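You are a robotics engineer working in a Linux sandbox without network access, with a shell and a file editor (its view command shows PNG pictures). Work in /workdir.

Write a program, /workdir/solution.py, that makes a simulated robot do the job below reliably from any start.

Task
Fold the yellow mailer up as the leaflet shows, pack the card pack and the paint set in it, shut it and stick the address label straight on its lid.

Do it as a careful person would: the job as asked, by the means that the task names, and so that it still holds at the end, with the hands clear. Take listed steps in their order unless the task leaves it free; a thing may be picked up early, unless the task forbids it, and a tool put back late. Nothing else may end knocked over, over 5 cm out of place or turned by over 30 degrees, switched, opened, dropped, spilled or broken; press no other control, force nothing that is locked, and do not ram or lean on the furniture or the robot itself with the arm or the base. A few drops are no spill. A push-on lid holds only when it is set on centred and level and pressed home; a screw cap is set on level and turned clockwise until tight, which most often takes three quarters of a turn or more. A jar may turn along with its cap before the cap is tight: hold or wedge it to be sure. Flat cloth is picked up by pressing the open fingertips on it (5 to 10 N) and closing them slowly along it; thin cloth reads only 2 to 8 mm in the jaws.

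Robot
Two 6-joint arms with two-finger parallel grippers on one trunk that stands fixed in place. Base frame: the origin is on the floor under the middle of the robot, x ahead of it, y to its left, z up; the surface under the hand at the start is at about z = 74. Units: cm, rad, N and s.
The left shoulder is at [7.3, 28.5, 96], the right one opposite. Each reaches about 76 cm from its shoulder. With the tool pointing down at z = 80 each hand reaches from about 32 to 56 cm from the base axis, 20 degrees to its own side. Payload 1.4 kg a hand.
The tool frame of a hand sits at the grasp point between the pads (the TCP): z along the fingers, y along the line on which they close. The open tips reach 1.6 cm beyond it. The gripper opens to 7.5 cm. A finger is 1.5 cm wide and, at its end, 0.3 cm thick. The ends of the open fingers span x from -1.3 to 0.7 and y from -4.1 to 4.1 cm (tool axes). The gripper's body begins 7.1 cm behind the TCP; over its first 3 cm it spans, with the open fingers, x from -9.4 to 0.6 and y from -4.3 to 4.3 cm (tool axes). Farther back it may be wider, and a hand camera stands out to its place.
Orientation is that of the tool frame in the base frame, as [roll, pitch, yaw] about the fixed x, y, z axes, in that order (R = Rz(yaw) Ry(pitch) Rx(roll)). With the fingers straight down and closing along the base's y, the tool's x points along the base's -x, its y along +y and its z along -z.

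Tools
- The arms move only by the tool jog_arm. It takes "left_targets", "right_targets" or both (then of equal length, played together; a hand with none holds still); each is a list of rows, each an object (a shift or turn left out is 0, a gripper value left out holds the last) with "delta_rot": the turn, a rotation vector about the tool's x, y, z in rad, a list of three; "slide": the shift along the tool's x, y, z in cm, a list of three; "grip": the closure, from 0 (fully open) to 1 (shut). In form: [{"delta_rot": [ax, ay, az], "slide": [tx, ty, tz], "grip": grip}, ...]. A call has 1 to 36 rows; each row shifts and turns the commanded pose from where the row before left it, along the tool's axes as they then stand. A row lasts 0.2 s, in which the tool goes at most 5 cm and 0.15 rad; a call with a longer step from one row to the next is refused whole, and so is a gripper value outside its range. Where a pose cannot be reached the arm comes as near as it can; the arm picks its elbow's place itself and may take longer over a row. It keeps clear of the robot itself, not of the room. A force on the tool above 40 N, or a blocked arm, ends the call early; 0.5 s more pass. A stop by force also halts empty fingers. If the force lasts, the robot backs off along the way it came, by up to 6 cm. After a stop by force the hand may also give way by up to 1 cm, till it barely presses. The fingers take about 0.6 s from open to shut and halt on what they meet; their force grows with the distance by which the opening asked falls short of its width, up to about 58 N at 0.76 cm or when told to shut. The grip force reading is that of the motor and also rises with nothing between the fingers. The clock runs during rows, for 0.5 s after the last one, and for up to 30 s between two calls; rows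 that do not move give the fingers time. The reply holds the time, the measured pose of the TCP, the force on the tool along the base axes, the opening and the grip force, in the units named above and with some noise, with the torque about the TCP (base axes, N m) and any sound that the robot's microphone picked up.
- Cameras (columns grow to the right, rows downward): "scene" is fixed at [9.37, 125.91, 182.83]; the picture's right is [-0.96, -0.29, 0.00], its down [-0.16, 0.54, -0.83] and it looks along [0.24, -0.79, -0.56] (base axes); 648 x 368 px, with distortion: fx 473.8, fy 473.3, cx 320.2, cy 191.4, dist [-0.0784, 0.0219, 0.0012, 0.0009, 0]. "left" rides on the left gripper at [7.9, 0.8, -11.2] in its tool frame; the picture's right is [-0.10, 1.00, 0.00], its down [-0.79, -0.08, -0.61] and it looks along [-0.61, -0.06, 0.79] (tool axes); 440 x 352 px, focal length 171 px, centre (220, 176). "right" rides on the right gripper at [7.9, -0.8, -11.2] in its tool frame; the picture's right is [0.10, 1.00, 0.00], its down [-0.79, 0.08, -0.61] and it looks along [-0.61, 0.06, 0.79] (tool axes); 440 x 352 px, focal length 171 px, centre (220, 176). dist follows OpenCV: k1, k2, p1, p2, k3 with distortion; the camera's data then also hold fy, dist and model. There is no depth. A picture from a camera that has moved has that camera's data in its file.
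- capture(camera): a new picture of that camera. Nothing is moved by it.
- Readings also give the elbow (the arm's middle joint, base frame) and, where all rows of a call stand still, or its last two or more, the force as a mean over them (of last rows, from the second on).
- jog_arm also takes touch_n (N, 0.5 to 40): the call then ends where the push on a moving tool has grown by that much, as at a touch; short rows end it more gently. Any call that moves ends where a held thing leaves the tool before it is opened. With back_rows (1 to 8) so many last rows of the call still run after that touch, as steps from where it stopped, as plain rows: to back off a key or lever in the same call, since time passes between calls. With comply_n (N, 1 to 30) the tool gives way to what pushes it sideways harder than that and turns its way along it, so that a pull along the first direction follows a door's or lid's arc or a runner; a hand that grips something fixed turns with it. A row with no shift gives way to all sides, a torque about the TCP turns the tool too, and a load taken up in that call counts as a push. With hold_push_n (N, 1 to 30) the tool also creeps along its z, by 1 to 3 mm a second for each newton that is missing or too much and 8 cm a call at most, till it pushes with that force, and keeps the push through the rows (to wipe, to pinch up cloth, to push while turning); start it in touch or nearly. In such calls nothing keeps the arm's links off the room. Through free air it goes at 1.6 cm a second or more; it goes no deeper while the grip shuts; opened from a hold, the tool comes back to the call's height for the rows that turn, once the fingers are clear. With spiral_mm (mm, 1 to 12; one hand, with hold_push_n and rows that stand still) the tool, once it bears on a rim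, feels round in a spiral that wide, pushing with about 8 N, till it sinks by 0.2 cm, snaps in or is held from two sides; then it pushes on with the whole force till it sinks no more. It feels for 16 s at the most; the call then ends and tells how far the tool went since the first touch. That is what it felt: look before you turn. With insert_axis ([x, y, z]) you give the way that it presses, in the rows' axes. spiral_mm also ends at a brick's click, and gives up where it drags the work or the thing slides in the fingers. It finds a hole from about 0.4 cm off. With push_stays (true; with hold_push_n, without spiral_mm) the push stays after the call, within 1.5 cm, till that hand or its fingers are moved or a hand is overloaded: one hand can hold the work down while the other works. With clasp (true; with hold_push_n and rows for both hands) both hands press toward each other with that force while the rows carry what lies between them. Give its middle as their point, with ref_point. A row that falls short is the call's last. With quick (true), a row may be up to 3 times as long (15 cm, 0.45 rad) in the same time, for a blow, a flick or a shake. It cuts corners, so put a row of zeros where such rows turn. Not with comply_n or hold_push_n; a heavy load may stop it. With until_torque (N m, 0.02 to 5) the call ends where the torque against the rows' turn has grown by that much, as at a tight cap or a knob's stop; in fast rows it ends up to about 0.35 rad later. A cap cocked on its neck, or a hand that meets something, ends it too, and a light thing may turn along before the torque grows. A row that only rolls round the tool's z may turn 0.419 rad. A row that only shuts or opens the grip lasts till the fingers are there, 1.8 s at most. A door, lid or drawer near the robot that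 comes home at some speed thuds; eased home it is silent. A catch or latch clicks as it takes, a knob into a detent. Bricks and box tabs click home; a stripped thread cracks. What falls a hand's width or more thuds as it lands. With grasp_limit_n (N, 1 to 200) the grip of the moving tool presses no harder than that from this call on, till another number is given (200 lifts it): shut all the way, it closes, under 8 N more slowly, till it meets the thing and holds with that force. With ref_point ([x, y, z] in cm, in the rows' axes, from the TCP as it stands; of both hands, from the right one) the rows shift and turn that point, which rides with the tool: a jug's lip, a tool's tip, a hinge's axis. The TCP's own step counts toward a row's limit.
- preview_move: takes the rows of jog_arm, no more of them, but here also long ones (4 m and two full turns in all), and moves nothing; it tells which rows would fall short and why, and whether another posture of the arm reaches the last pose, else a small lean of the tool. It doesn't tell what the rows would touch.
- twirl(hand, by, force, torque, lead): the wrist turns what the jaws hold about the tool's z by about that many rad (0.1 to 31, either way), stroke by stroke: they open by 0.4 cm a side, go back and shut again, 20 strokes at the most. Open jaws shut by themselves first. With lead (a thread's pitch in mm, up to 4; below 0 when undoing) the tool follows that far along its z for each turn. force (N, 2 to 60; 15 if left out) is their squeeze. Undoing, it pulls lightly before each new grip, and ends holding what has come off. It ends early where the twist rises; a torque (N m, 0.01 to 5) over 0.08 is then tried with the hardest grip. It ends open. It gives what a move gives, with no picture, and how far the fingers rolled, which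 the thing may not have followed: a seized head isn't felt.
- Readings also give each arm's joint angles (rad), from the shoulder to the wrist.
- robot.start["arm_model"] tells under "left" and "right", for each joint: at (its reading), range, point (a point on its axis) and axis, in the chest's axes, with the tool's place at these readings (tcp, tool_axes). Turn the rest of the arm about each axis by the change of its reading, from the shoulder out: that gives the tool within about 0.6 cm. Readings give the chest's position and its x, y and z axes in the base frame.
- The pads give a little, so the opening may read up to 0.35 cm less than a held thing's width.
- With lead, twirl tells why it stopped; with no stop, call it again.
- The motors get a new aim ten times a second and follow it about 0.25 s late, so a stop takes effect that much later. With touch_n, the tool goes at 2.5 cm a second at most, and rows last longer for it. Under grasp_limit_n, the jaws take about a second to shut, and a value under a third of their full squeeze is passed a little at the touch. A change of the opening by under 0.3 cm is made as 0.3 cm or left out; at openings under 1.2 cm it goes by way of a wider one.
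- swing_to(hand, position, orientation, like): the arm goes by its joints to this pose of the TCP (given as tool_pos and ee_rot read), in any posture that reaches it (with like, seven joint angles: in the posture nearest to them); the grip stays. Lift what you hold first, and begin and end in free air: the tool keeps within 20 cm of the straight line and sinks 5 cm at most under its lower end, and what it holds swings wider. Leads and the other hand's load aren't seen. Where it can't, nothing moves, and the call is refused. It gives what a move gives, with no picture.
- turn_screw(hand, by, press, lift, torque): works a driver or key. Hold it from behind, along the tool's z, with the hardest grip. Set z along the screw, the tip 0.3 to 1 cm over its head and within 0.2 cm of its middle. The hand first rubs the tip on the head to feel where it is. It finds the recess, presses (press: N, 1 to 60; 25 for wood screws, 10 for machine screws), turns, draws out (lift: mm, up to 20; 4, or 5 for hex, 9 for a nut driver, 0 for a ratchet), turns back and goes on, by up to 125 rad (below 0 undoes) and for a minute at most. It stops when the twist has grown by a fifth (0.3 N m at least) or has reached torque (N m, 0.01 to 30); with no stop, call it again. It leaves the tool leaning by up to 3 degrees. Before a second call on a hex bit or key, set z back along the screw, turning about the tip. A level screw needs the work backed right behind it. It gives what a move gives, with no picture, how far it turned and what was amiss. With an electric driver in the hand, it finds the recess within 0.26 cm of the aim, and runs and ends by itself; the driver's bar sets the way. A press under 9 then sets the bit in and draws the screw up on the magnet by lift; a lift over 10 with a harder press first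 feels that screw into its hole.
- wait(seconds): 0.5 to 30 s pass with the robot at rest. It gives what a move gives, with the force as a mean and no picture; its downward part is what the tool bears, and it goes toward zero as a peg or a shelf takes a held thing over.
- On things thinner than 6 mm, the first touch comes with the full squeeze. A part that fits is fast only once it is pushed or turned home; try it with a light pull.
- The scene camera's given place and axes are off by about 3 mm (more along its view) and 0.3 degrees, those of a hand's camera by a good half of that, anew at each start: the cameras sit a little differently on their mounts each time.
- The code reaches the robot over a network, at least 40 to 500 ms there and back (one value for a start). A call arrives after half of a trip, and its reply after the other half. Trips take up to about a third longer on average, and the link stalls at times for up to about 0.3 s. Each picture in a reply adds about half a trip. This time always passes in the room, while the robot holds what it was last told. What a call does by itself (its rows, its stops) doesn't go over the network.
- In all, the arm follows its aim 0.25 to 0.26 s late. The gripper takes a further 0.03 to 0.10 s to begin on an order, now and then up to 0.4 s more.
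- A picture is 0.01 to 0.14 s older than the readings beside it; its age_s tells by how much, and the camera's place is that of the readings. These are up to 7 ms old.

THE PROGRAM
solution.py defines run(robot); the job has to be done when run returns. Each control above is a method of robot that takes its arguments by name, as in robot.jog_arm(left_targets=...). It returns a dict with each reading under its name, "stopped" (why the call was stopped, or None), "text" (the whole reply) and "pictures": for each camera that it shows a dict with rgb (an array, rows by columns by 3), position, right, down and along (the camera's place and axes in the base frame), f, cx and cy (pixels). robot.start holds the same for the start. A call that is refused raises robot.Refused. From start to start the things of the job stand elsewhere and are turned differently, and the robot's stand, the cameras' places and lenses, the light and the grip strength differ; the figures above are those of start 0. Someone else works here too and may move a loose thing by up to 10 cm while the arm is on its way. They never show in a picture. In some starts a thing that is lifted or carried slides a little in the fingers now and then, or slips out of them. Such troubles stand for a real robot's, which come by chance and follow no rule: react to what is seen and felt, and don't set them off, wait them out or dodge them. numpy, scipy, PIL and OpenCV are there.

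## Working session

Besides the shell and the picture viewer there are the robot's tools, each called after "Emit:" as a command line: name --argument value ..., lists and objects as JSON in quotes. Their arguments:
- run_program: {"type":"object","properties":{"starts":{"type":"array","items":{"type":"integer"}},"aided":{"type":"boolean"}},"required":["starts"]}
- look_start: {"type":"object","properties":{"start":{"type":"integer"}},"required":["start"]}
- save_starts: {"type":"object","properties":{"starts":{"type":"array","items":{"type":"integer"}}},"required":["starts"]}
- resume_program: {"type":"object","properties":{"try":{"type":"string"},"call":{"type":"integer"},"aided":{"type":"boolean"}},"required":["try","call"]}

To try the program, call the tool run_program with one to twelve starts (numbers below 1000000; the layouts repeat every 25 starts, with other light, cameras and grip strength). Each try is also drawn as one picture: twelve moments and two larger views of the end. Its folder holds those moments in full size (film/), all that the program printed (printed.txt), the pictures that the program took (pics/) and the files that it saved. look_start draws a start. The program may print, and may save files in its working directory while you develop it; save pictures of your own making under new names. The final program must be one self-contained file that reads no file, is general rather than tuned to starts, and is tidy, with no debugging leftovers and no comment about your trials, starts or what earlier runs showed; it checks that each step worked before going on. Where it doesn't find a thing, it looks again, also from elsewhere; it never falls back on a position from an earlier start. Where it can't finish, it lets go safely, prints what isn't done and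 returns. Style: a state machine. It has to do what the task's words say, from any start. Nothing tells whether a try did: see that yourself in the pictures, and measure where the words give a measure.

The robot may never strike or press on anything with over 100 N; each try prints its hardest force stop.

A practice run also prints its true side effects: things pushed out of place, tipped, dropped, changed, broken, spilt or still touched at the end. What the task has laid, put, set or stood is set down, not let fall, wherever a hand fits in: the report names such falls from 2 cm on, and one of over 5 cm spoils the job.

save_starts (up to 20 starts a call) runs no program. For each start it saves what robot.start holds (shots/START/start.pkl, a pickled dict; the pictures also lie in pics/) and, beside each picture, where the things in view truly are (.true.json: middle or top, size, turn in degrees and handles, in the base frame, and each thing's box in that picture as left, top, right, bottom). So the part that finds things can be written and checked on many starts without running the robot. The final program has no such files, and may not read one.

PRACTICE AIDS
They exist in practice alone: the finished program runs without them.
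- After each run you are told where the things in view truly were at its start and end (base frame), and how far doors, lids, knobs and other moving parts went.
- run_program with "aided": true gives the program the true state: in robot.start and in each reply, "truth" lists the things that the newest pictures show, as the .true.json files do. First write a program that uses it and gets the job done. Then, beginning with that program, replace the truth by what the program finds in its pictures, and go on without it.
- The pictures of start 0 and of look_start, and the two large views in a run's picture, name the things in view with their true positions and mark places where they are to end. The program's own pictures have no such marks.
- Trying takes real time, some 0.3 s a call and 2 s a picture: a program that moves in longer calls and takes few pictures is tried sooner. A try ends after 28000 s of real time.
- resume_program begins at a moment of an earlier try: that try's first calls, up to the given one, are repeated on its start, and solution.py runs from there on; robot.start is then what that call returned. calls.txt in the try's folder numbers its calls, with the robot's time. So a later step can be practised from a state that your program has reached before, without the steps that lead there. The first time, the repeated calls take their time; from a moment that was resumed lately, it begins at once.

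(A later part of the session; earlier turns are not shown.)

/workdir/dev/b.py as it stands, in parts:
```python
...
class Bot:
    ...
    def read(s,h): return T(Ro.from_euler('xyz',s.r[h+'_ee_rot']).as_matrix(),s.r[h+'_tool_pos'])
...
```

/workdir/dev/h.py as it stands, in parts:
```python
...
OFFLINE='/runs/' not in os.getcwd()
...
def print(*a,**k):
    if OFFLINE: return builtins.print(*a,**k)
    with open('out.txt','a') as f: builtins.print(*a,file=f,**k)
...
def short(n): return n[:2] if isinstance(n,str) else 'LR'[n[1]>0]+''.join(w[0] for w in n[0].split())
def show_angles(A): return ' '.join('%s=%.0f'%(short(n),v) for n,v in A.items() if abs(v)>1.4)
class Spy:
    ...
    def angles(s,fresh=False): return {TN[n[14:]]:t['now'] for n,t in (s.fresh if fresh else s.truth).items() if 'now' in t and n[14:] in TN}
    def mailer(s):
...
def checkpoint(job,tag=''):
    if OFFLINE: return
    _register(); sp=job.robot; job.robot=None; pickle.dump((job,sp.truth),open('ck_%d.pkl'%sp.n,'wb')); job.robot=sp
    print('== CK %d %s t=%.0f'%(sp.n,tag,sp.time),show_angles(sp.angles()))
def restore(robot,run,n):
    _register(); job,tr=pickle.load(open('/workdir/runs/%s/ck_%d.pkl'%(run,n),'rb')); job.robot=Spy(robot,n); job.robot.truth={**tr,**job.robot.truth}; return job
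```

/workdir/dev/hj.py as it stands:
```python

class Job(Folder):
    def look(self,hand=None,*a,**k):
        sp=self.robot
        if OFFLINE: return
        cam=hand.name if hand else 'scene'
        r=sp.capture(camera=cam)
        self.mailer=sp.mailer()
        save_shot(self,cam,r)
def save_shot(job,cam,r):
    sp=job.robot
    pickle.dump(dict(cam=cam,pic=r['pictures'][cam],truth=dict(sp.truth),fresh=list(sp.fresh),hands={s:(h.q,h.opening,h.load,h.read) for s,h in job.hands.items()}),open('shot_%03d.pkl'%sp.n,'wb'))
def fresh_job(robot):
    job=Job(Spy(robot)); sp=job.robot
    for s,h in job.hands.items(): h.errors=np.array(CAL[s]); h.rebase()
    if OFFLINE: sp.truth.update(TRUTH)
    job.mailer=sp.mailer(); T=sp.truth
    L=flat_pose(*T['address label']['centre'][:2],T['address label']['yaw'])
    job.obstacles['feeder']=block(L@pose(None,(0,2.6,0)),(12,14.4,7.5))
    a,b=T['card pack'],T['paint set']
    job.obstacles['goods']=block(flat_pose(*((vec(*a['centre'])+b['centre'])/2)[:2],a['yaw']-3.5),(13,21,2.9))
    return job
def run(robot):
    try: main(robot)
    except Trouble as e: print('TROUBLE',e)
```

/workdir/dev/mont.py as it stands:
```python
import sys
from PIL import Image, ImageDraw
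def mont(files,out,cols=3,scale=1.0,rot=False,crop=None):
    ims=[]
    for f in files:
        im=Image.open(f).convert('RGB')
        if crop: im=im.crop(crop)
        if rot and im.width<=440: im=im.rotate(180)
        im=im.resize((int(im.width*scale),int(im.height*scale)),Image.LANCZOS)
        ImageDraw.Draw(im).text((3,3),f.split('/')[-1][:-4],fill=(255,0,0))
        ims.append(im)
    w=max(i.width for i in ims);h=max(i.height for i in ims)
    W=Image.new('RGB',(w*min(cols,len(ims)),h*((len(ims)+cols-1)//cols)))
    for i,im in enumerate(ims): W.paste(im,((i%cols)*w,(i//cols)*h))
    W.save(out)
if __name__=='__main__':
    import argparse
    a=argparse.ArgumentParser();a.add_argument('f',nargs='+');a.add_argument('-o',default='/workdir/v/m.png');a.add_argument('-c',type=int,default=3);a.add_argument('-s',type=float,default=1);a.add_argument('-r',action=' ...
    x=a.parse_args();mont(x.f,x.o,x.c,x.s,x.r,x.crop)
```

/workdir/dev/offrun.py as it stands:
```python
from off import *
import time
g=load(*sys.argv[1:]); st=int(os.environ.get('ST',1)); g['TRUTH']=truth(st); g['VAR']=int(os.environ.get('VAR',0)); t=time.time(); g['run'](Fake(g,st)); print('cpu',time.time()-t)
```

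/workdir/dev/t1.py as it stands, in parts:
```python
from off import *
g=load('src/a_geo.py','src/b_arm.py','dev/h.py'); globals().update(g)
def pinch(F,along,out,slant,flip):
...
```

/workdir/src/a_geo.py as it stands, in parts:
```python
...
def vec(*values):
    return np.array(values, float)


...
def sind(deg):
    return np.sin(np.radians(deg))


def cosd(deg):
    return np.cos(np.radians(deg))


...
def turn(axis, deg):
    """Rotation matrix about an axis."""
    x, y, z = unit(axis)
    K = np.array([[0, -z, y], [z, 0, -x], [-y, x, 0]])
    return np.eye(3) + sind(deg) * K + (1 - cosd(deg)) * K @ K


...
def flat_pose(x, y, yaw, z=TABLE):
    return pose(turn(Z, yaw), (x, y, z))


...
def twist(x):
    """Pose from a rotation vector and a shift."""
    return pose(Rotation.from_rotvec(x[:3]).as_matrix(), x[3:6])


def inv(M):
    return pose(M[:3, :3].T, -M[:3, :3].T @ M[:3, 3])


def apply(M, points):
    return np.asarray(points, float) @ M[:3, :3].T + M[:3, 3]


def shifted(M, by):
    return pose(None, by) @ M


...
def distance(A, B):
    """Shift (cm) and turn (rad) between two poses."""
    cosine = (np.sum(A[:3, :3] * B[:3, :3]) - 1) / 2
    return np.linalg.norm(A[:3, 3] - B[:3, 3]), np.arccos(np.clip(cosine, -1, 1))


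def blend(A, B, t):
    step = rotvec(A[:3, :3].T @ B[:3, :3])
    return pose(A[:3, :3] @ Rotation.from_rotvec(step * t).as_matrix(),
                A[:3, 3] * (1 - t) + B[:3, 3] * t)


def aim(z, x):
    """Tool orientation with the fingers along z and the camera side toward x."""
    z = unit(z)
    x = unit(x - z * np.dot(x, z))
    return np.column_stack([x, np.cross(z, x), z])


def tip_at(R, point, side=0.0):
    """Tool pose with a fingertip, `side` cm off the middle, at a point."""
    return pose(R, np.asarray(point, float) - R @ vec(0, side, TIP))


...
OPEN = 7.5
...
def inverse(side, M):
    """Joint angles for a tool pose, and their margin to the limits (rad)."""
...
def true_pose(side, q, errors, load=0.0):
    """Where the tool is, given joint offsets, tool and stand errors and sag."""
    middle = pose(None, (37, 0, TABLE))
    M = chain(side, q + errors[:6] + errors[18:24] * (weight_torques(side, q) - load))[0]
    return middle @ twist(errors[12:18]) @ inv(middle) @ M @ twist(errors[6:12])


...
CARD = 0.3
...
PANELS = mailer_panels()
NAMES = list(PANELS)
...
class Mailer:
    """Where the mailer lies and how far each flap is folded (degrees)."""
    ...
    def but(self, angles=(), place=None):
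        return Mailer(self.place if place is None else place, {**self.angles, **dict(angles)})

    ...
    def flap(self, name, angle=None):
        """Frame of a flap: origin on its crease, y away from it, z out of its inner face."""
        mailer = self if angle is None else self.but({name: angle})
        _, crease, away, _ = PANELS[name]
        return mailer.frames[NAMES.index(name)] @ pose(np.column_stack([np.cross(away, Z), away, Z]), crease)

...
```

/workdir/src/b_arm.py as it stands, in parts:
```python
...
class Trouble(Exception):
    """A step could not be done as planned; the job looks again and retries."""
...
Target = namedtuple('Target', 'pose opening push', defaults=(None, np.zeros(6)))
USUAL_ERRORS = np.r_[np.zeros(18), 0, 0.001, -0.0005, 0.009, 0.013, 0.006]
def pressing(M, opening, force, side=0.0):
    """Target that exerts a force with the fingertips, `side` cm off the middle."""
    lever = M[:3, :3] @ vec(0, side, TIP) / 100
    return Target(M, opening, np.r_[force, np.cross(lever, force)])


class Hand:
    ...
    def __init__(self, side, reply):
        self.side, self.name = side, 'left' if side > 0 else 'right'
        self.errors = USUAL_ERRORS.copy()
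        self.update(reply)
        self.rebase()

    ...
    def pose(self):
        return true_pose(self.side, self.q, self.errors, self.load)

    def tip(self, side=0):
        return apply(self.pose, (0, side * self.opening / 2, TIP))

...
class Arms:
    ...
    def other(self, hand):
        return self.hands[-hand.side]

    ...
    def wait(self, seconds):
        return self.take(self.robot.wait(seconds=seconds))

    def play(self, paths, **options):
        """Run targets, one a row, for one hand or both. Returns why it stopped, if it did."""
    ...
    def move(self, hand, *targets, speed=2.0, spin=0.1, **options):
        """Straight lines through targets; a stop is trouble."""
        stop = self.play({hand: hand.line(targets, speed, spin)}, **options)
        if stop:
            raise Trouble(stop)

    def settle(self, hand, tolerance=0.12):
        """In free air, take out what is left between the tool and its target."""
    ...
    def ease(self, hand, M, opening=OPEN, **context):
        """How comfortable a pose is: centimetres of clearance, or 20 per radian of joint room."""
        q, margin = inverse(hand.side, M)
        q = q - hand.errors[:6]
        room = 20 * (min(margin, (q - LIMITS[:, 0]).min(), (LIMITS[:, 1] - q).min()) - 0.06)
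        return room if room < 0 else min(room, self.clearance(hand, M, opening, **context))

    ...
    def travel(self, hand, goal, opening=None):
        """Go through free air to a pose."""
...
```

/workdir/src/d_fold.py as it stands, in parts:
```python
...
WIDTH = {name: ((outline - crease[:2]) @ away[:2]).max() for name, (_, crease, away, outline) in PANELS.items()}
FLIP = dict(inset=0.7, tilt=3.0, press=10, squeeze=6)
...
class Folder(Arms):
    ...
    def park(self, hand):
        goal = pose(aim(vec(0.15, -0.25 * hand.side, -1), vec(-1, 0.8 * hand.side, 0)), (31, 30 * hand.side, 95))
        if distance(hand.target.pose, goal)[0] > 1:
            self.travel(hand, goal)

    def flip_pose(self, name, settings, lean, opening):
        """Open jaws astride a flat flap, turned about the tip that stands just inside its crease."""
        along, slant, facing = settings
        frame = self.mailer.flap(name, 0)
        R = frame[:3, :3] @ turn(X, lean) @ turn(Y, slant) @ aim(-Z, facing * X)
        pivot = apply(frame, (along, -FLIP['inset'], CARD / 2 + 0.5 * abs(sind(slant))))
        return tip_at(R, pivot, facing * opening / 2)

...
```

```bash
cd /workdir; python3 - <<'E'
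s=open('src/a_geo.py').read()
s=s.replace('''    """Where the tool is, given joint offsets, tool and stand errors and sag."""''','''    """Where the tool is. The errors: joint offsets, camera mount, stand, sag (six of each)."""''')
s=s.replace("@ inv(middle) @ M @ twist(errors[6:12])","@ inv(middle) @ M")
open('src/a_geo.py','w').write(s)
E
cat > dev/x2.py <<'E'
def main(robot):
    global VERBOSE
    VERBOSE=False
    job=fresh_job(robot); L,R=job.hands[1],job.hands[-1]; sp=job.robot
    name,hand,settings=[('front',R,(-4.5,0,-1)),(('back ear',-1),L,(-.6,0,1))][VAR]
    job.park(job.other(hand))
    settings=max(((settings[0],0,f) for f in(1,-1)),key=lambda s:inverse(hand.side,job.flip_pose(name,s,0,7.5))[1])
    job.travel(hand,shifted(job.flip_pose(name,settings,0,7.5),4*Z)); job.look(hand)
    first=True
    for tilt,press,squeeze in [(3,8,5),(2,8,5),(4.5,8,5),(3,4,5),(4.5,4,5),(3,8,3),(4.5,8,3),(3,14,5),(4.5,14,5),(3,14,10),(4.5,14,10),(6,8,5),(6,14,10),(3,8,10),(3,20,15),(3,8,5)]:
        FLIP['inset']=1.0; job.mailer=sp.mailer(); reach=WIDTH[name]+1
        def at(angle, opening, press=press):
            return pressing(job.flip_pose(name, settings, angle, opening), opening, -press * Z, settings[2] * opening / 2)
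        def st():
            F=inv(sp.mailer().flap(name,0)); a=apply(F,hand.tip(settings[2])); b=apply(F,hand.tip(-settings[2]))
            return '[%.2f %.2f|%.2f %.2f o%.2f g%.1f a%.1f]'%(a[1],a[2]+.15,b[1]-WIDTH[name],b[2]+.15,hand.opening,sp.last[hand.name+'_finger_force'],sp.angles()[name])
        out='%g %g %g '%(tilt,press,squeeze)
        job.move(hand, shifted(at(-tilt, OPEN).pose, .7*Z)); job.settle(hand)
        job.move(hand, at(-tilt, OPEN, 0), at(-tilt, OPEN), speed=0.7); out+=st()
        job.move(hand, *[at(-tilt, reach)._replace(opening=o) for o in (reach, reach - 1.2)], grasp_limit_n=squeeze); out+=st()
        if first: job.look(hand)
        held=hand.opening
        for a in (3,10):
            job.move(hand, at(a, held)._replace(opening=held - 1.5),spin=.06); out+=st()
        if first: job.look(hand)
        first=False
        job.move(hand, at(0,OPEN,0),shifted(at(0,OPEN).pose,2*Z))
        if sp.angles()[name]>1.2:
            job.move(hand,shifted(at(0,OPEN).pose,2*Z-2*job.mailer.flap(name,0)[:3,1]),shifted(at(0,OPEN).pose,-.7*Z-2*job.mailer.flap(name,0)[:3,1]),shifted(at(0,OPEN).pose,2*Z-2*job.mailer.flap(name,0)[:3,1]))
        print(out,'%.1f'%sp.angles()[name])
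E
dev/mk dev/x2.py
```

```text
(no output)
```

Emit:
run_program --starts '[1,26]' --aided true

```text
start 1: the program ran to its end; ended at 211 s after 136 calls; force stops 0; side effects: none; picture: runs/023_start1/film.png
truly, at the start (base frame, cm): yellow mailer middle [36.7, 1.4, 74.1], turned -88.0 degrees; card pack middle [44.5, -31.8, 76.0], turned -172.0 degrees; yellow mailer inside top [37.1, 1.4, 74.3], turned -88.0 degrees; paint set middle [45.1, -41.8, 76.0], turned -179.0 degrees; address label middle [42.7, 30.3, 81.5], turned -73.0 degrees; yellow mailer left front ear middle [27.6, 12.8, 74.1], turned to -0.0 degrees (shut 90.0, open 0.0); yellow mailer left outer wall middle [36.4, 13.8, 74.1], turned to -0.0 degrees (shut 90.0, open 0.0); yellow mailer left wall top middle [36.3, 17.2, 74.1], turned to 0.0 degrees (shut 90.0, open 0.0); yellow mailer front wall middle [27.8, 1.2, 74.1], turned to 0.0 degrees (shut 90.0, open 0.0); yellow mailer left inner wall middle [36.2, 20.5, 74.1], turned to 0.0 degrees (shut 90.0, open 0.0); yellow mailer left back ear middle [45.2, 13.3, 74.1], turned to 0.0 degrees (shut 90.0, open 0.0); yellow mailer back wall middle [45.7, 1.7, 74.1], turned to -0.0 degrees (shut 90.0, open 0.0); yellow mailer right inner wall middle [37.2, -17.7, 74.1], turned to 0.0 degrees (shut 90.0, open 0.0); yellow mailer right wall top middle [37.1, -14.3, 74.1], turned to 0.0 degrees (shut 90.0, open 0.0); yellow mailer right front ear middle [28.2, -10.4, 74.1], turned to -0.0 degrees (shut 90.0, open 0.0); yellow mailer right outer wall middle [37.1, -11.0, 74.1], turned to -0.0 degrees (shut 90.0, open 0.0)
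truly, at the end (base frame, cm): yellow mailer middle [39.0, 1.0, 74.2], turned -88.0 degrees; card pack middle [44.5, -31.8, 76.0], turned -172.0 degrees; yellow mailer inside top [39.4, 1.0, 74.3], turned -88.0 degrees; paint set middle [45.1, -41.8, 76.0], turned -179.0 degrees; address label middle [42.7, 30.3, 81.5], turned -73.0 degrees; yellow mailer front wall middle [30.1, 0.6, 74.2], turned to 0.2 degrees (shut 90.0, open 0.0); yellow mailer right front ear middle [30.7, -11.0, 74.2], turned to 0.3 degrees (shut 90.0, open 0.0); yellow mailer right outer wall middle [39.5, -11.4, 74.2], turned to 0.1 degrees (shut 90.0, open 0.0); yellow mailer right wall top middle [39.7, -14.8, 74.2], turned to -0.0 degrees (shut 90.0, open 0.0); yellow mailer left front ear middle [29.7, 12.2, 74.2], turned to 0.3 degrees (shut 90.0, open 0.0); yellow mailer right inner wall middle [39.8, -18.1, 74.2], turned to -0.0 degrees (shut 90.0, open 0.0); yellow mailer back wall middle [48.0, 1.3, 74.2], turned to -0.0 degrees (shut 90.0, open 0.0); yellow mailer right back ear middle [48.3, -10.3, 74.2], turned to 0.1 degrees (shut 90.0, open 0.0); yellow mailer left outer wall middle [38.5, 13.4, 74.2], turned to 0.1 degrees (shut 90.0, open 0.0); yellow mailer left wall top middle [38.4, 16.8, 74.2], turned to -0.0 degrees (shut 90.0, open 0.0); label feeder middle [46.3, 31.5, 77.7], turned -73.0 degrees
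truly, parts that move: yellow mailer left front ear turns from 90 (shut) to 0 (open) degrees: -0 at the start, -0 to 0.4 on the way, 0.3 at the end; yellow mailer left outer wall turns from 90 (shut) to 0 (open) degrees: -0 at the start, -0 to 0.2 on the way, 0.1 at the end; yellow mailer left wall top turns from 90 (shut) to 0 (open) degrees: 0 at the start, -0.1 to 0 on the way, -0 at the end; yellow mailer front wall turns from 90 (shut) to 0 (open) degrees: 0 at the start, 0 to 14.8 on the way, 0.2 at the end; yellow mailer left inner wall turns from 90 (shut) to 0 (open) degrees: 0 at the start, 0 to 0 on the way, 0 at the end; yellow mailer left back ear turns from 90 (shut) to 0 (open) degrees: 0 at the start, 0 to 0.2 on the way, 0.2 at the end; yellow mailer back wall turns from 90 (shut) to 0 (open) degrees: -0 at the start, -0.1 to -0 on the way, -0 at the end; yellow mailer right inner wall turns from 90 (shut) to 0 (open) degrees: 0 at the start, 0 to 0 on the way, -0 at the end

start 26: the program ran to its end; ended at 207 s after 144 calls; force stops 0; side effects: none; picture: runs/023_start26/film.png
truly, at the start (base frame, cm): yellow mailer middle [36.7, 1.4, 74.1], turned -88.0 degrees; card pack middle [44.5, -31.8, 76.0], turned -172.0 degrees; yellow mailer inside top [37.1, 1.4, 74.3], turned -88.0 degrees; paint set middle [45.1, -41.8, 76.0], turned -179.0 degrees; address label middle [42.7, 30.3, 81.5], turned -73.0 degrees; yellow mailer right inner wall middle [37.2, -17.7, 74.1], turned to 0.0 degrees (shut 90.0, open 0.0); yellow mailer front wall middle [27.8, 1.2, 74.1], turned to 0.0 degrees (shut 90.0, open 0.0); yellow mailer left front ear middle [27.6, 12.8, 74.1], turned to -0.0 degrees (shut 90.0, open 0.0);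 yellow mailer left outer wall middle [36.4, 13.8, 74.1], turned to -0.0 degrees (shut 90.0, open 0.0); yellow mailer right wall top middle [37.1, -14.3, 74.1], turned to 0.0 degrees (shut 90.0, open 0.0); yellow mailer left wall top middle [36.3, 17.2, 74.1], turned to 0.0 degrees (shut 90.0, open 0.0); yellow mailer right outer wall middle [37.1, -11.0, 74.1], turned to -0.0 degrees (shut 90.0, open 0.0); yellow mailer right front ear middle [28.2, -10.4, 74.1], turned to -0.0 degrees (shut 90.0, open 0.0); yellow mailer left inner wall middle [36.2, 20.5, 74.1], turned to 0.0 degrees (shut 90.0, open 0.0); yellow mailer back wall middle [45.7, 1.7, 74.1], turned to -0.0 degrees (shut 90.0, open 0.0); yellow mailer left back ear middle [45.2, 13.3, 74.1], turned to 0.0 degrees (shut 90.0, open 0.0)
truly, at the end (base frame, cm): yellow mailer middle [35.7, -0.4, 74.2], turned -94.0 degrees; card pack middle [44.5, -31.8, 76.0], turned -172.0 degrees; yellow mailer inside top [36.1, -0.4, 74.3], turned -94.0 degrees; paint set middle [45.1, -41.8, 76.0], turned -179.0 degrees; address label middle [42.7, 30.3, 81.5], turned -73.0 degrees; yellow mailer left back ear middle [45.4, 10.6, 74.2], turned to 0.1 degrees (shut 90.0, open 0.0); yellow mailer left outer wall middle [36.6, 12.0, 74.2], turned to 0.0 degrees (shut 90.0, open 0.0); yellow mailer left wall top middle [36.9, 15.4, 74.2], turned to -0.0 degrees (shut 90.0, open 0.0); yellow mailer left lid wing middle [54.3, 8.7, 74.2], turned to 0.3 degrees (shut 90.0, open 0.0); yellow mailer left inner wall middle [37.1, 18.7, 74.2], turned to -0.0 degrees (shut 90.0, open 0.0); yellow mailer back wall middle [44.7, -1.0, 74.1], turned to -0.0 degrees (shut 90.0, open 0.0); yellow mailer lid middle [53.4, -1.7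, 74.2], turned to 0.0 degrees (shut 90.0, open 0.0); yellow mailer left front ear middle [27.8, 11.8, 74.2], turned to 0.1 degrees (shut 90.0, open 0.0); label feeder middle [46.3, 31.5, 77.7], turned -73.0 degrees; yellow mailer front wall middle [26.8, 0.3, 74.2], turned to 0.0 degrees (shut 90.0, open 0.0); yellow mailer tuck flap middle [61.8, -2.3, 74.2], turned to -0.0 degrees (shut 90.0, open 0.0)
truly, parts that move: yellow mailer right inner wall turns from 90 (shut) to 0 (open) degrees: 0 at the start, 0 to 0 on the way, 0 at the end; yellow mailer front wall turns from 90 (shut) to 0 (open) degrees: 0 at the start, 0 to 0 on the way, 0 at the end; yellow mailer left front ear turns from 90 (shut) to 0 (open) degrees: -0 at the start, -0 to 0.1 on the way, 0.1 at the end; yellow mailer left outer wall turns from 90 (shut) to 0 (open) degrees: -0 at the start, -0 to 0.4 on the way, 0 at the end; yellow mailer right wall top turns from 90 (shut) to 0 (open) degrees: 0 at the start, 0 to 0 on the way, 0 at the end; yellow mailer left wall top turns from 90 (shut) to 0 (open) degrees: 0 at the start, 0 to 0 on the way, -0 at the end; yellow mailer right outer wall turns from 90 (shut) to 0 (open) degrees: -0 at the start, -0 to -0 on the way, -0 at the end; yellow mailer right front ear turns from 90 (shut) to 0 (open) degrees: -0 at the start, -0 to -0 on the way, -0 at the end
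```

```bash
cd /workdir/runs; cat 023_start1/out.txt 023_start26/out.txt; cd ..; ls runs/023_start1/pics; python3 dev/mont.py runs/023_start1/pics/0[01]*right.png -r -s 2 -c 2 --crop 70 60 370 300 -o v/a.png
```

```text
3 8 5 [-0.87 0.37|0.56 -0.00 o7.48 g0.0 a0.0][-0.30 0.27|-0.04 0.03 o6.31 g5.2 a0.4][-0.38 0.30|-0.15 0.70 o6.29 g3.7 a6.4][-0.28 0.35|-1.43 1.23 o4.96 g0.0 a0.1] 0.2
2 8 5 [-0.92 0.25|0.52 -0.01 o7.48 g0.0 a0.2][-0.97 0.27|-0.09 0.01 o6.92 g5.0 a0.3][-1.00 0.30|-0.13 0.62 o6.92 g4.2 a5.8][-0.78 0.31|-1.43 1.23 o5.47 g0.1 a0.1] 0.2
4.5 8 5 [-0.74 0.45|0.69 -0.01 o7.48 g0.0 a0.2][-0.05 0.26|0.03 -0.01 o6.13 g3.5 a0.1][0.21 0.28|-1.10 0.67 o4.75 g0.1 a0.0][0.20 0.29|-1.19 1.23 o4.75 g0.0 a0.0] 0.2
3 4 5 [-0.94 0.37|0.49 -0.01 o7.48 g0.0 a0.2][0.17 0.28|-0.02 0.07 o5.85 g3.1 a1.0][0.39 0.33|-0.16 0.77 o5.50 g3.6 a7.5][0.61 0.37|-1.32 1.17 o4.19 g0.1 a0.0] 0.1
4.5 4 5 [-0.78 0.47|0.64 -0.02 o7.48 g0.0 a0.1][0.19 0.27|-0.08 -0.01 o5.78 g3.9 a0.0][0.17 0.33|-1.53 0.68 o4.35 g0.0 a0.0][0.18 0.34|-1.59 1.18 o4.35 g0.0 a0.0] 0.2
3 8 3 [-0.79 0.35|0.64 0.00 o7.48 g0.0 a0.2][-0.36 0.27|-0.04 -0.00 o6.37 g7.2 a0.2][-0.44 0.30|-0.13 0.67 o6.36 g5.8 a6.3][-0.42 0.33|-0.26 1.46 o6.31 g4.2 a13.7] 0.0
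4.5 8 3 [-1.00 0.56|0.42 0.02 o7.48 g0.0 a0.0][-0.07 0.29|-0.02 0.01 o6.09 g6.3 a0.0][-0.14 0.28|-0.12 0.77 o6.08 g4.8 a7.3][-0.19 0.32|-0.30 1.51 o6.05 g3.4 a13.9] 0.0
3 14 5 [-0.92 0.27|0.48 -0.02 o7.45 g0.1 a0.0][-1.02 0.23|0.00 0.00 o7.06 g8.0 a0.3][-1.11 0.26|-0.13 0.61 o7.03 g7.1 a6.0][-1.12 0.29|-0.26 1.39 o6.99 g5.4 a13.3] 0.1
4.5 14 5 [-0.89 0.39|0.49 -0.02 o7.43 g0.1 a0.1][-0.39 0.25|0.17 -0.04 o6.61 g3.9 a0.1][-0.42 0.27|-0.18 0.69 o6.29 g7.2 a6.0][-0.27 0.32|-1.35 1.25 o5.05 g0.0 a0.1] 0.2
3 14 10 [-0.98 0.34|0.41 -0.00 o7.43 g0.1 a0.2][-0.79 0.26|-0.04 -0.02 o6.80 g11.1 a0.2][-0.93 0.30|-0.19 0.64 o6.79 g10.6 a6.2][-0.93 0.34|-0.31 1.48 o6.76 g8.5 a13.9] 0.0
4.5 14 10 [-0.81 0.47|0.55 0.00 o7.41 g0.0 a0.0][-0.30 0.25|-0.04 -0.02 o6.31 g10.9 a0.2][-0.45 0.28|-0.22 0.75 o6.29 g10.4 a7.3][-0.45 0.31|-0.34 1.51 o6.27 g8.3 a14.4] 0.1
6 8 5 [-0.85 0.76|0.55 0.01 o7.48 g0.0 a0.1][0.58 0.33|0.42 -0.01 o5.89 g0.0 a0.1][0.87 0.27|-0.79 0.67 o4.40 g0.0 a0.0][0.84 0.31|-0.89 1.23 o4.40 g0.0 a0.0] 0.1
6 14 10 [-0.70 0.57|0.65 -0.02 o7.42 g0.1 a0.1][0.23 0.26|0.10 -0.01 o5.92 g2.0 a0.1][0.17 0.28|-0.17 0.85 o5.73 g11.0 a8.0][0.16 0.34|-0.28 1.57 o5.73 g11.4 a14.8] 0.1
3 8 10 [-0.98 0.32|0.41 -0.03 o7.43 g0.0 a0.1][-0.47 0.27|-0.03 0.01 o6.48 g5.9 a0.2][0.19 0.32|-0.10 0.73 o5.77 g6.2 a6.0][0.34 0.34|-0.67 1.31 o5.12 g0.0 a0.0] 0.1
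3 20 15 [-0.89 0.26|0.49 -0.03 o7.43 g0.0 a0.1][-0.92 0.25|0.03 -0.01 o6.99 g13.6 a0.4][-1.06 0.26|-0.14 0.56 o6.97 g12.7 a5.7][-1.02 0.30|-0.22 1.41 o6.93 g10.7 a13.5] 0.2
3 8 5 [-0.80 0.27|0.60 -0.02 o7.45 g0.0 a0.2][-0.78 0.25|-0.12 0.03 o6.71 g5.5 a0.5][-0.84 0.29|-0.20 0.69 o6.69 g4.1 a6.5][-0.74 0.36|-1.51 1.30 o5.35 g0.0 a0.1] 0.2
3 8 5 [-1.08 0.57|0.89 0.20 o7.49 g0.0 a0.0][-0.81 0.39|-0.19 0.15 o6.13 g4.0 a0.1][-0.86 0.46|-0.27 0.79 o6.11 g3.4 a6.3][-0.08 0.44|-0.34 1.39 o5.34 g0.0 a0.0] 0.1
2 8 5 [-0.85 0.43|1.09 0.15 o7.46 g0.0 a0.1][-1.01 0.38|-0.14 0.13 o6.38 g5.1 a0.2][-1.08 0.45|-0.23 0.71 o6.37 g4.0 a5.7][-0.68 0.46|-1.28 1.29 o4.98 g0.1 a0.1] 0.1
4.5 8 5 [-0.94 0.71|0.99 0.18 o7.46 g0.0 a0.1][-0.12 0.42|-0.14 0.15 o5.50 g3.5 a0.0][-0.15 0.39|-0.19 0.82 o5.49 g3.1 a7.3][0.15 0.42|-1.38 1.21 o4.06 g0.1 a0.0] 0.0
3 4 5 [-1.02 0.53|0.95 0.13 o7.49 g0.1 a0.0][0.05 0.37|-0.22 0.14 o5.25 g2.9 a0.5][0.31 0.46|-0.30 0.81 o4.91 g3.1 a7.0][0.29 0.51|-0.40 1.47 o4.91 g3.6 a14.1] 0.0
4.5 4 5 [-0.76 0.67|1.15 0.14 o7.44 g0.0 a0.0][0.06 0.39|-0.15 0.13 o5.31 g0.0 a0.0][0.22 0.41|-0.21 0.83 o5.09 g4.1 a7.4][0.08 0.45|-0.45 1.47 o5.09 g3.8 a14.1] 0.0
3 8 3 [-0.79 0.41|1.19 0.14 o7.49 g0.1 a0.0][-0.81 0.43|-0.14 0.17 o6.19 g5.3 a0.1][-0.91 0.46|-0.25 0.76 o6.18 g4.6 a6.1][-0.88 0.46|-0.34 1.53 o6.14 g2.6 a14.3] 0.0
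4.5 8 3 [-0.95 0.72|0.99 0.16 o7.47 g0.0 a0.0][-0.27 0.42|0.11 0.16 o5.90 g1.8 a0.1][-0.27 0.42|-1.49 0.67 o4.30 g0.1 a1.3][-0.34 0.51|-1.63 1.23 o4.29 g0.0 a1.3] 0.0
3 14 5 [-0.82 0.52|1.13 0.23 o7.46 g0.1 a0.0][-0.88 0.49|-0.13 0.21 o6.27 g3.6 a0.1][-0.47 0.50|-0.25 0.82 o5.74 g6.2 a6.2][-0.40 0.55|-0.27 1.55 o5.73 g4.9 a13.6] 0.1
4.5 14 5 [-0.81 0.61|1.13 0.22 o7.46 g0.1 a0.1][-0.66 0.46|0.52 0.19 o6.69 g3.6 a0.1][-0.69 0.43|-0.90 0.65 o5.30 g0.1 a0.2][-0.71 0.51|-1.00 1.32 o5.28 g0.0 a0.2] 0.2
3 14 10 [-0.83 0.52|1.15 0.24 o7.49 g0.1 a0.2][-1.01 0.49|-0.26 0.23 o6.27 g11.5 a0.3][-1.03 0.50|-0.29 0.79 o6.26 g11.2 a6.2][-0.95 0.51|-0.34 1.59 o6.21 g8.2 a14.7] 0.1
4.5 14 10 [-0.92 0.62|1.02 0.24 o7.46 g0.1 a0.1][-0.57 0.47|0.02 0.21 o6.11 g6.1 a0.0][-0.58 0.51|-0.24 0.84 o5.86 g7.9 a6.3][-0.53 0.53|-0.32 1.57 o5.82 g6.3 a13.8] 0.1
6 8 5 [-0.87 0.96|1.04 0.21 o7.46 g0.0 a0.1][0.46 0.43|0.32 0.17 o5.38 g2.2 a0.0][0.36 0.56|-0.31 0.94 o4.86 g7.3 a7.1][0.34 0.59|-0.42 1.58 o4.85 g6.0 a14.3] 0.0
6 14 10 [-0.91 0.73|1.02 0.18 o7.46 g0.1 a0.0][-0.03 0.45|-0.03 0.20 o5.52 g9.5 a0.2][-0.25 0.50|-0.29 0.91 o5.49 g7.4 a7.4][-0.25 0.57|-0.41 1.63 o5.46 g6.6 a14.6] 0.1
3 8 10 [-0.88 0.38|1.10 0.12 o7.49 g0.1 a0.1][-0.10 0.36|-0.14 0.19 o5.47 g6.2 a1.0][0.31 0.45|-0.23 0.82 o4.99 g7.3 a7.2][0.25 0.50|-0.36 1.45 o4.99 g7.5 a14.0] 0.0
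3 20 15 [-0.93 0.64|1.01 0.33 o7.46 g0.1 a0.0][-1.16 0.56|-0.25 0.29 o6.42 g11.4 a0.3][-1.22 0.58|-0.36 0.86 o6.38 g9.8 a6.2][-1.19 0.62|-0.45 1.66 o6.34 g14.6 a14.5] 0.1
3 8 5 [-0.88 0.44|1.05 0.15 o7.44 g0.1 a0.1][-1.04 0.38|-0.18 0.11 o6.38 g3.4 a0.0][-0.75 0.41|-0.21 0.77 o6.06 g4.7 a6.5][-0.77 0.46|-0.32 1.50 o6.05 g2.6 a13.9] 0.1
000_left.json
000_left.png
000_right.json
000_right.png
000_scene.json
000_scene.png
004_right.json
004_right.png
013_right.json
013_right.png
016_right.json
016_right.png
```

```bash
cd /workdir; cat > src/d_fold.py <<'E'


# ---------------------------------------------------------------- working flaps

# A way to do something: the hand, its (pose, opening, mailer) at key moments, its settings, its cost.
Way = namedtuple('Way', 'hand keys settings cost')
WIDTH = {name: ((outline - crease[:2]) @ away[:2]).max() for name, (_, crease, away, outline) in PANELS.items()}
INSET = 1.0
KEPT = 0.56     # the share of a bend that stays in a crease


def on_flap(along, out, slant, facing):
    """Tool pose in a flap's frame, the flap between the fingers, which slant along its crease."""
    z = -Y * cosd(slant) - X * sind(slant)
    return pose(aim(z, facing * np.cross(Z, z)), (along, out, 0))


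def back_off(M, by):
    return M @ pose(None, (0, 0, -by))


def span(begin, end, step):
    return np.linspace(begin, end, int(abs(end - begin) / step) + 2)


def unfold(mailer, story):
    """The states that a list of changes (flap angles, or 'place') leads through."""
    for change in story:
        mailer = mailer.but({name: change[name] for name in change if name != 'place'}, change.get('place'))
        yield mailer


def between(a, b, t):
    return Mailer(blend(a.place, b.place, t), {name: a.angles[name] * (1 - t) + b.angles[name] * t for name in NAMES})


class Folder(Arms):
    """The ways of getting hold of a flap and bending it."""

    def choose(self, ways, touching, what, **context):
        """The way with the most room for its cost; room beyond 2 cm counts for little."""
        best, best_score = None, -np.inf
        for way in sorted(ways, key=lambda way: way.cost):
            room = 6.0
            for M, opening, mailer in way.keys:
                room = min(room, self.ease(way.hand, M, opening, mailer=mailer, touching=touching, **context))
                score = min(room, 1.6 + 0.2 * room) - way.cost
                if room < 0 or score <= best_score:
                    break
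            else:
                best, best_score = way, score
        if best is None:
            raise Trouble('no room to ' + what)
        return best

    def park(self, hand):
        goal = pose(aim(vec(0.15, -0.25 * hand.side, -1), vec(-1, 0.8 * hand.side, 0)), (31, 30 * hand.side, 95))
        if distance(hand.target.pose, goal)[0] > 1:
            self.travel(hand, goal)

    def company(self, hand):
        """The other arm as an obstacle, if it has to stay where it is."""
        other = self.other(hand)
        return self.balls(other) if other.busy else False

    def arrive(self, way, opening):
        """Bring a hand to the first pose of a way and look at the mailer from there."""
        other = self.other(way.hand)
        if not other.busy:
            self.park(other)
        self.travel(way.hand, way.keys[0][0], opening)
        before = self.mailer.place
        self.look(way.hand)
        shift, angle = distance(before, self.mailer.place)
        if shift > 2 or angle > 0.12:
            raise Trouble('the mailer has moved')

    # -- raising a flap from the table

    def flip_pose(self, name, settings, lean, opening):
        """Open jaws astride a flat flap, turned about the tip that stands just inside its crease."""
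        along, slant, facing = settings
        frame = self.mailer.flap(name, 0)
        R = frame[:3, :3] @ turn(X, lean) @ turn(Y, slant) @ aim(-Z, facing * X)
        pivot = apply(frame, (along, -INSET, CARD / 2 + 0.4 * abs(sind(slant))))
        return tip_at(R, pivot, facing * opening / 2)

    def flip(self, name, hands, alongs):
        """Pin the card with one finger, catch the flap's free edge with the other and tip the hand over."""
        rest, parent = self.mailer.angles[name], PANELS[name][0]
        reach = WIDTH[name] * cosd(rest) + INSET
        ways = []
        for hand, along, slant, facing, lean in product(hands, alongs, (0, 12, -12, 25, -25), (1, -1), (52, 45, 38, 31)):
            settings = along, slant, facing
            start = self.flip_pose(name, settings, 0, OPEN)
            keys = [(shifted(start, 4 * Z), OPEN, self.mailer), (start, OPEN, self.mailer),
                    (self.flip_pose(name, settings, lean, reach), reach, self.mailer.but({name: lean}))]
            ways.append(Way(hand, keys, (settings, lean), abs(slant) / 40 + (52 - lean) / 25))
        way = self.choose(ways, ['table', name, parent, PANELS[parent][0]], 'raise a flap', partner=self.company(hands[0]))
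        hand, (settings, lean) = way.hand, way.settings
        self.arrive(way, OPEN)

        def at(angle, opening, press=16):
            return pressing(self.flip_pose(name, settings, angle, opening), opening, -press * Z, settings[2] * opening / 2)

        tilt = -2.7
        self.move(hand, shifted(at(tilt, OPEN).pose, 0.7 * Z))
        self.settle(hand)
        self.move(hand, at(tilt, OPEN, 0), at(tilt, OPEN), speed=0.7)
        self.move(hand, at(tilt, reach), at(tilt, reach)._replace(opening=reach - 1.2), grasp_limit_n=12)
        held = hand.opening
        self.play({hand: [at(angle, held)._replace(opening=0) for angle in np.r_[tilt, tilt, span(tilt, lean, 3)]]})
        hand.target = hand.target._replace(opening=hand.opening)
        self.move(hand, at(lean, OPEN, 2), Target(back_off(at(lean - 10, OPEN).pose, 5)), speed=1.5)
        self.mailer = self.mailer.but({name: max(rest, 0.4 * lean)})
        return hand

    # -- pinching a flap and leading it

    def lift_for_pinch(self, name):
        """How much steeper than a low flap the fingers have to stand to stay off the table."""
        slope = np.degrees(np.arccos(self.mailer.flap(name)[2, 2]))
        return np.clip(52 - slope, 0, 26)

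    def plan_pinch(self, name, hands, stories, grasps):
        """A hold on a flap from which a hand can lead it through one of the stories, the earlier the better."""
        lift = self.lift_for_pinch(name)
        opening = max(3.0, 2 * WIDTH[name] * sind(lift) + 1.4)
        begin = self.mailer.but({name: self.mailer.angles[name] + lift})
        ways = []
        for rank, story in enumerate(stories):
            states = list(unfold(begin, story))
            states += [between(a, b, 0.5) for a, b in zip([begin] + states, states)]
            frames = [state.flap(name) for state in [begin] + states]
            for hand, (along, out, slant), facing in product(hands, grasps, (1, -1)):
                grasp = on_flap(along, out, slant, facing)
                keys = [(back_off(frames[0] @ grasp, 6), opening, self.mailer), (frames[0] @ grasp, opening, self.mailer)]
                keys += [(frame @ grasp, CARD, state) for frame, state in zip(frames[1:], states)]
                ways.append(Way(hand, keys, (grasp, story), 0.3 * rank + abs(slant - grasps[0][2]) / 100))
        return self.choose(ways, ['table', name], 'pinch a flap', partner=self.company(hands[0]))

    def pinch(self, name, way):
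        hand, grasp = way.hand, way.settings[0]
        opening = way.keys[0][1]
        self.arrive(way, opening)
        begin = self.mailer.but({name: self.mailer.angles[name] + self.lift_for_pinch(name)})
        goal = begin.flap(name) @ grasp
        self.move(hand, back_off(goal, 4.5), goal, speed=1.5)
        self.move(hand, Target(goal, 0), Target(goal, 0), grasp_limit_n=35)
        if not 0.12 < hand.opening < 0.7:
            raise Trouble('the flap is not between the fingers')
        self.mailer, hand.busy = begin, (name, grasp)

    def lead(self, hand, story, press=4):
        """Take the pinched flap through a story while its crease is kept down on the table."""
        name, grasp = hand.busy
        targets = []
        for state in unfold(self.mailer, story):
            count = max(distance(self.mailer.flap(name), state.flap(name))[1] / 0.07,
                        distance(self.mailer.flap(name), state.flap(name))[0] / 1.5)
            for t in span(0, 1, 1 / (count + 0.1))[1:]:
                frame = between(self.mailer, state, t).flap(name)
                M, force = frame @ grasp, -press * Z
                foot = apply(frame, (grasp[0, 3], 0, 0))
                targets.append(Target(M, 0, np.r_[force, np.cross((foot - M[:3, 3]) / 100, force)]))
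            self.mailer = state
        self.move(hand, *targets)

    def let_go(self, hand):
        M, hand.busy = hand.target.pose, None
        self.move(hand, Target(M, 0), Target(M, 3), Target(M, 3), back_off(M, 6))

    def crease(self, name, way, dwell=0):
        """Bend a flap as far as the way allows, ease it back to where it will rest and let go."""
        story = way.settings[1]
        self.pinch(name, way)
        self.lead(way.hand, story)
        if dwell:
            self.wait(dwell)
        self.lead(way.hand, [{key: KEPT * angle for key, angle in story[-1].items()}])
        self.let_go(way.hand)

    # -- holding the mailer down

    def hold_down(self, hand, spots, beside, force=12):
        """Press a spot of the mailer on the table, out of the way that the other hand will work in."""
        balls = [self.balls(beside.hand, M, opening) for M, opening, _ in beside.keys]
        partner = np.vstack([b[0] for b in balls]), np.concatenate([b[1] for b in balls])
        ways = []
        for spot, ahead, inward, roll in product(spots, (0, 0.25, 0.5), (0, 0.25, 0.5), (-60, -30, 0, 30, 60)):
            M = tip_at(aim(vec(ahead, -inward * hand.side, -1), turn(Z, roll) @ -X), apply(self.mailer.place, (*spot, CARD)))
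            keys = [(shifted(M, 5 * Z), 1.5, self.mailer), (M, 1.5, self.mailer)]
            ways.append(Way(hand, keys, spot, np.hypot(ahead, inward)))
        way = self.choose(ways, ['table', 'base', 'back'], 'hold the mailer down', partner=partner)
        self.arrive(way, 1.5)
        M = tip_at(way.keys[1][0][:3, :3], apply(self.mailer.place, (*way.settings, CARD)))
        self.move(hand, M, pressing(M, 1.5, -force * Z), speed=1.2)
        hand.busy = True

    def lift_off(self, hand):
        M, hand.busy = hand.target.pose, None
        self.move(hand, M, shifted(M, 6 * Z))

    # -- rolling a side wall over

    def cup(self, side, settings, outer, bent, opening, lean):
        """Jaws over a side wall: the upper fingertip lies on the inner wall, 4.3 cm from the rim."""
        along, slant, facing = settings
        mailer = self.mailer.but({('outer', side): outer, ('rim', side): bent / 2, ('inner', side): bent / 2})
        flat = mailer.flap(('outer', side), 0)[:3, :3]
        R = flat @ turn(X, -lean) @ turn(Y, -slant * side) @ aim(-Z, facing * X)
        touch = apply(mailer.flap(('inner', side)), (along * side, 4.3, -CARD / 2))
        return tip_at(R, touch, facing * opening / 2), opening, mailer

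    def roll(self, hand, side):
        """Stand the outer wall up, fold the inner wall down over the ears and squeeze it home."""
        rest = self.mailer.angles['rim', side] + self.mailer.angles['inner', side]
        outer = self.mailer.angles['outer', side]
        stages = [(outer, rest - 12, 3.0, 45), (outer + 12, max(rest, 75), 4, 47), (45, 90, 5.2, 50), (68, 88, 5.2, 30),
                  (90, 88, 5.2, 8), (90, 115, 4.9, 0), (90, 140, 3.8, 0), (90, 162, 2.4, 0)]
        ways = []
        for settings in product((0, 1), (0, 10, 20, 30), (1, -1)):
            keys = [self.cup(side, settings, *stage) for stage in stages]
            keys.insert(0, (shifted(back_off(keys[0][0], 2), 3 * Z), 3.0, self.mailer))
            ways.append(Way(hand, keys, settings, settings[1] / 50 + settings[0] / 5))
        touching = ['table', 'base'] + [(part, side) for part in ('outer', 'rim', 'inner', 'front ear', 'back ear')]
        way = self.choose(ways, touching, 'roll a side wall', partner=self.company(hand))
        self.arrive(way, 3.0)
        for a, b in zip(stages[:1] + stages, stages):
            self.move(hand, *[Target(*self.cup(side, way.settings, *(vec(*a) * (1 - t) + vec(*b) * t))[:2])
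                              for t in span(0, 1, 0.2)[1:]], grasp_limit_n=40)
        M = self.cup(side, way.settings, 90, 180, 1.0, 0)[0]
        self.move(hand, Target(M, 0), Target(M, 0), Target(M, 0))
        self.move(hand, Target(M, 4), back_off(M, 8))
E
python3 - <<'E'
s=open('/workdir/src/b_arm.py').read()
s=s.replace("        self.errors = USUAL_ERRORS.copy()\n","        self.errors = USUAL_ERRORS.copy()\n        self.busy = None\n")
open('/workdir/src/b_arm.py','w').write(s)
s=open('/workdir/dev/hj.py').read()
s+='''
_choose=Folder.choose
def _ch(self,ways,touching,what,**c):
    try: w=_choose(self,ways,touching,what,**c)
    except Trouble:
        R=[([self.ease(w.hand,M,o,mailer=m,touching=touching,**c) for M,o,m in w.keys],i) for i,w in enumerate(ways)]
        e,i=max(R,key=lambda r:min(r[0])); print('  best',np.array(e).round(1),desc(ways[i].settings)); raise
    print(' >',what,w.hand.name,desc(w.settings),'ease',np.array([self.ease(w.hand,M,o,mailer=m,touching=touching,**c) for M,o,m in w.keys]).round(1)); return w
def desc(s):
    if isinstance(s,np.ndarray) and s.shape==(4,4): return 'at %.1f %.1f slant %.0f f%d'%(s[0,3],s[1,3],np.degrees(np.arctan2(-s[0,2],-s[1,2])),np.sign(np.cross(Z,s[:3,2])@s[:3,0]))
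    if isinstance(s,dict): return ' '.join('%s=%.0f'%(short(n),v) for n,v in s.items() if n!='place')
    if isinstance(s,(tuple,list)): return '('+', '.join(desc(x) for x in s)+')'
    return str(s)
Folder.choose=_ch
'''
open('/workdir/dev/hj.py','w').write(s)
E
cat > dev/x3.py <<'E'
def raise_flap(job,name,hands,alongs):
    for _ in range(4):
        if np.degrees(np.arccos(job.mailer.flap(name)[2,2]))>=23: return
        h=job.flip(name,hands,alongs); job.look(h); print(' =>',show_angles(job.mailer.angles))
        if OFFLINE: job.mailer=job.mailer.but({name:job.mailer.angles[name]+8})
def done(job,h,tag):
    job.look(h); print(' =>',tag,show_angles(job.mailer.angles)); checkpoint(job,tag)
SL=(0,15,-15,30,-30)
def s_front(job,L,R):
    raise_flap(job,'front',[R,L],[-4.5,4.5])
    place=flat_pose(38.5,1.2,-90)
    w=job.plan_pinch('front',[R,L],[[{'front':85},{'place':place},{'front':a}] for a in (145,140,135,130,125)],[(a,4.4,s) for s in SL for a in (-4.5,4.5)])
    job.crease('front',w,10); done(job,w.hand,'front')
def s_inner(job,h,s):
    n=('inner',s); raise_flap(job,n,[h],[0,2.5*s])
    w=job.plan_pinch(n,[h],[[{n:a/2,('rim',s):a/2}] for a in (135,128,120,112)],[(a,4.3,sl) for sl in SL for a in (0,2.5*s)])
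    job.crease(n,w); done(job,h,'inner')
def s_bear(job,h,s):
    n=('back ear',s); raise_flap(job,n,[h],[.6*s])
    w=job.plan_pinch(n,[h],[[{n:a}] for a in (145,140,135,130,125)],[(.3*s,3.9,sl) for sl in SL])
    job.crease(n,w,5); done(job,h,'back ear')
def s_fear(job,h,s):
    n=('front ear',s)
    w=job.plan_pinch(n,[h],[[{n:a/2},{n:a}] for a in (152,146,140,130)],[(s*.9,3.9,s*sl) for sl in (90,75,60)])
    job.hold_down(job.other(h),[(-s*6,4),(-s*6,9),(-s*3,9)],w)
    job.crease(n,w); job.lift_off(job.other(h)); done(job,h,'front ear')
def s_back(job,L,R):
    n=('back ear',-1)
    w=job.plan_pinch(n,[L],[[{n:a,'back':45},{'back':90}] for a in (80,70)],[(a,3.9,sl) for sl in (40,35,30,25,20) for a in (.6,1.2)])
    job.pinch(n,w); job.lead(L,w.settings[1]); job.lead(L,[{}],press=10); done(job,L,'back')
def s_roll(job,h,s):
    job.roll(h,s); done(job,h,'roll')
STEPS=[s_front,lambda j,L,R:s_inner(j,R,1),lambda j,L,R:s_bear(j,R,1),lambda j,L,R:s_bear(j,L,-1),lambda j,L,R:s_fear(j,L,-1),lambda j,L,R:s_fear(j,R,1),s_back,lambda j,L,R:s_roll(j,R,1)]
FROM=None
def main(robot):
    job=restore(robot,*FROM[:2]) if FROM else fresh_job(robot); L,R=job.hands[1],job.hands[-1]
    for f in STEPS[FROM[2] if FROM else 0:]: f(job,L,R)
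E
cd dev; python3 offrun.py src/a_geo.py src/b_arm.py src/d_fold.py dev/h.py dev/hj.py dev/x3.py | cut -c1-170 | grep -v '^#'
```

```text
 > raise a flap left ((4.5, 0, 1), 31) ease [4.5 4.1 4.1]
 => fr=12
 > raise a flap left ((4.5, 0, 1), 31) ease [4.5 3.8 4. ]
 => fr=20
  best [-2.6 -2.7 -3.  -3.3 -0.5 -3.3 -3.1 -1.2] (at -4.5 4.4 slant -30 f1, (fr=85, , fr=145))
TROUBLE no room to pinch a flap
cpu 1.0547902584075928
```

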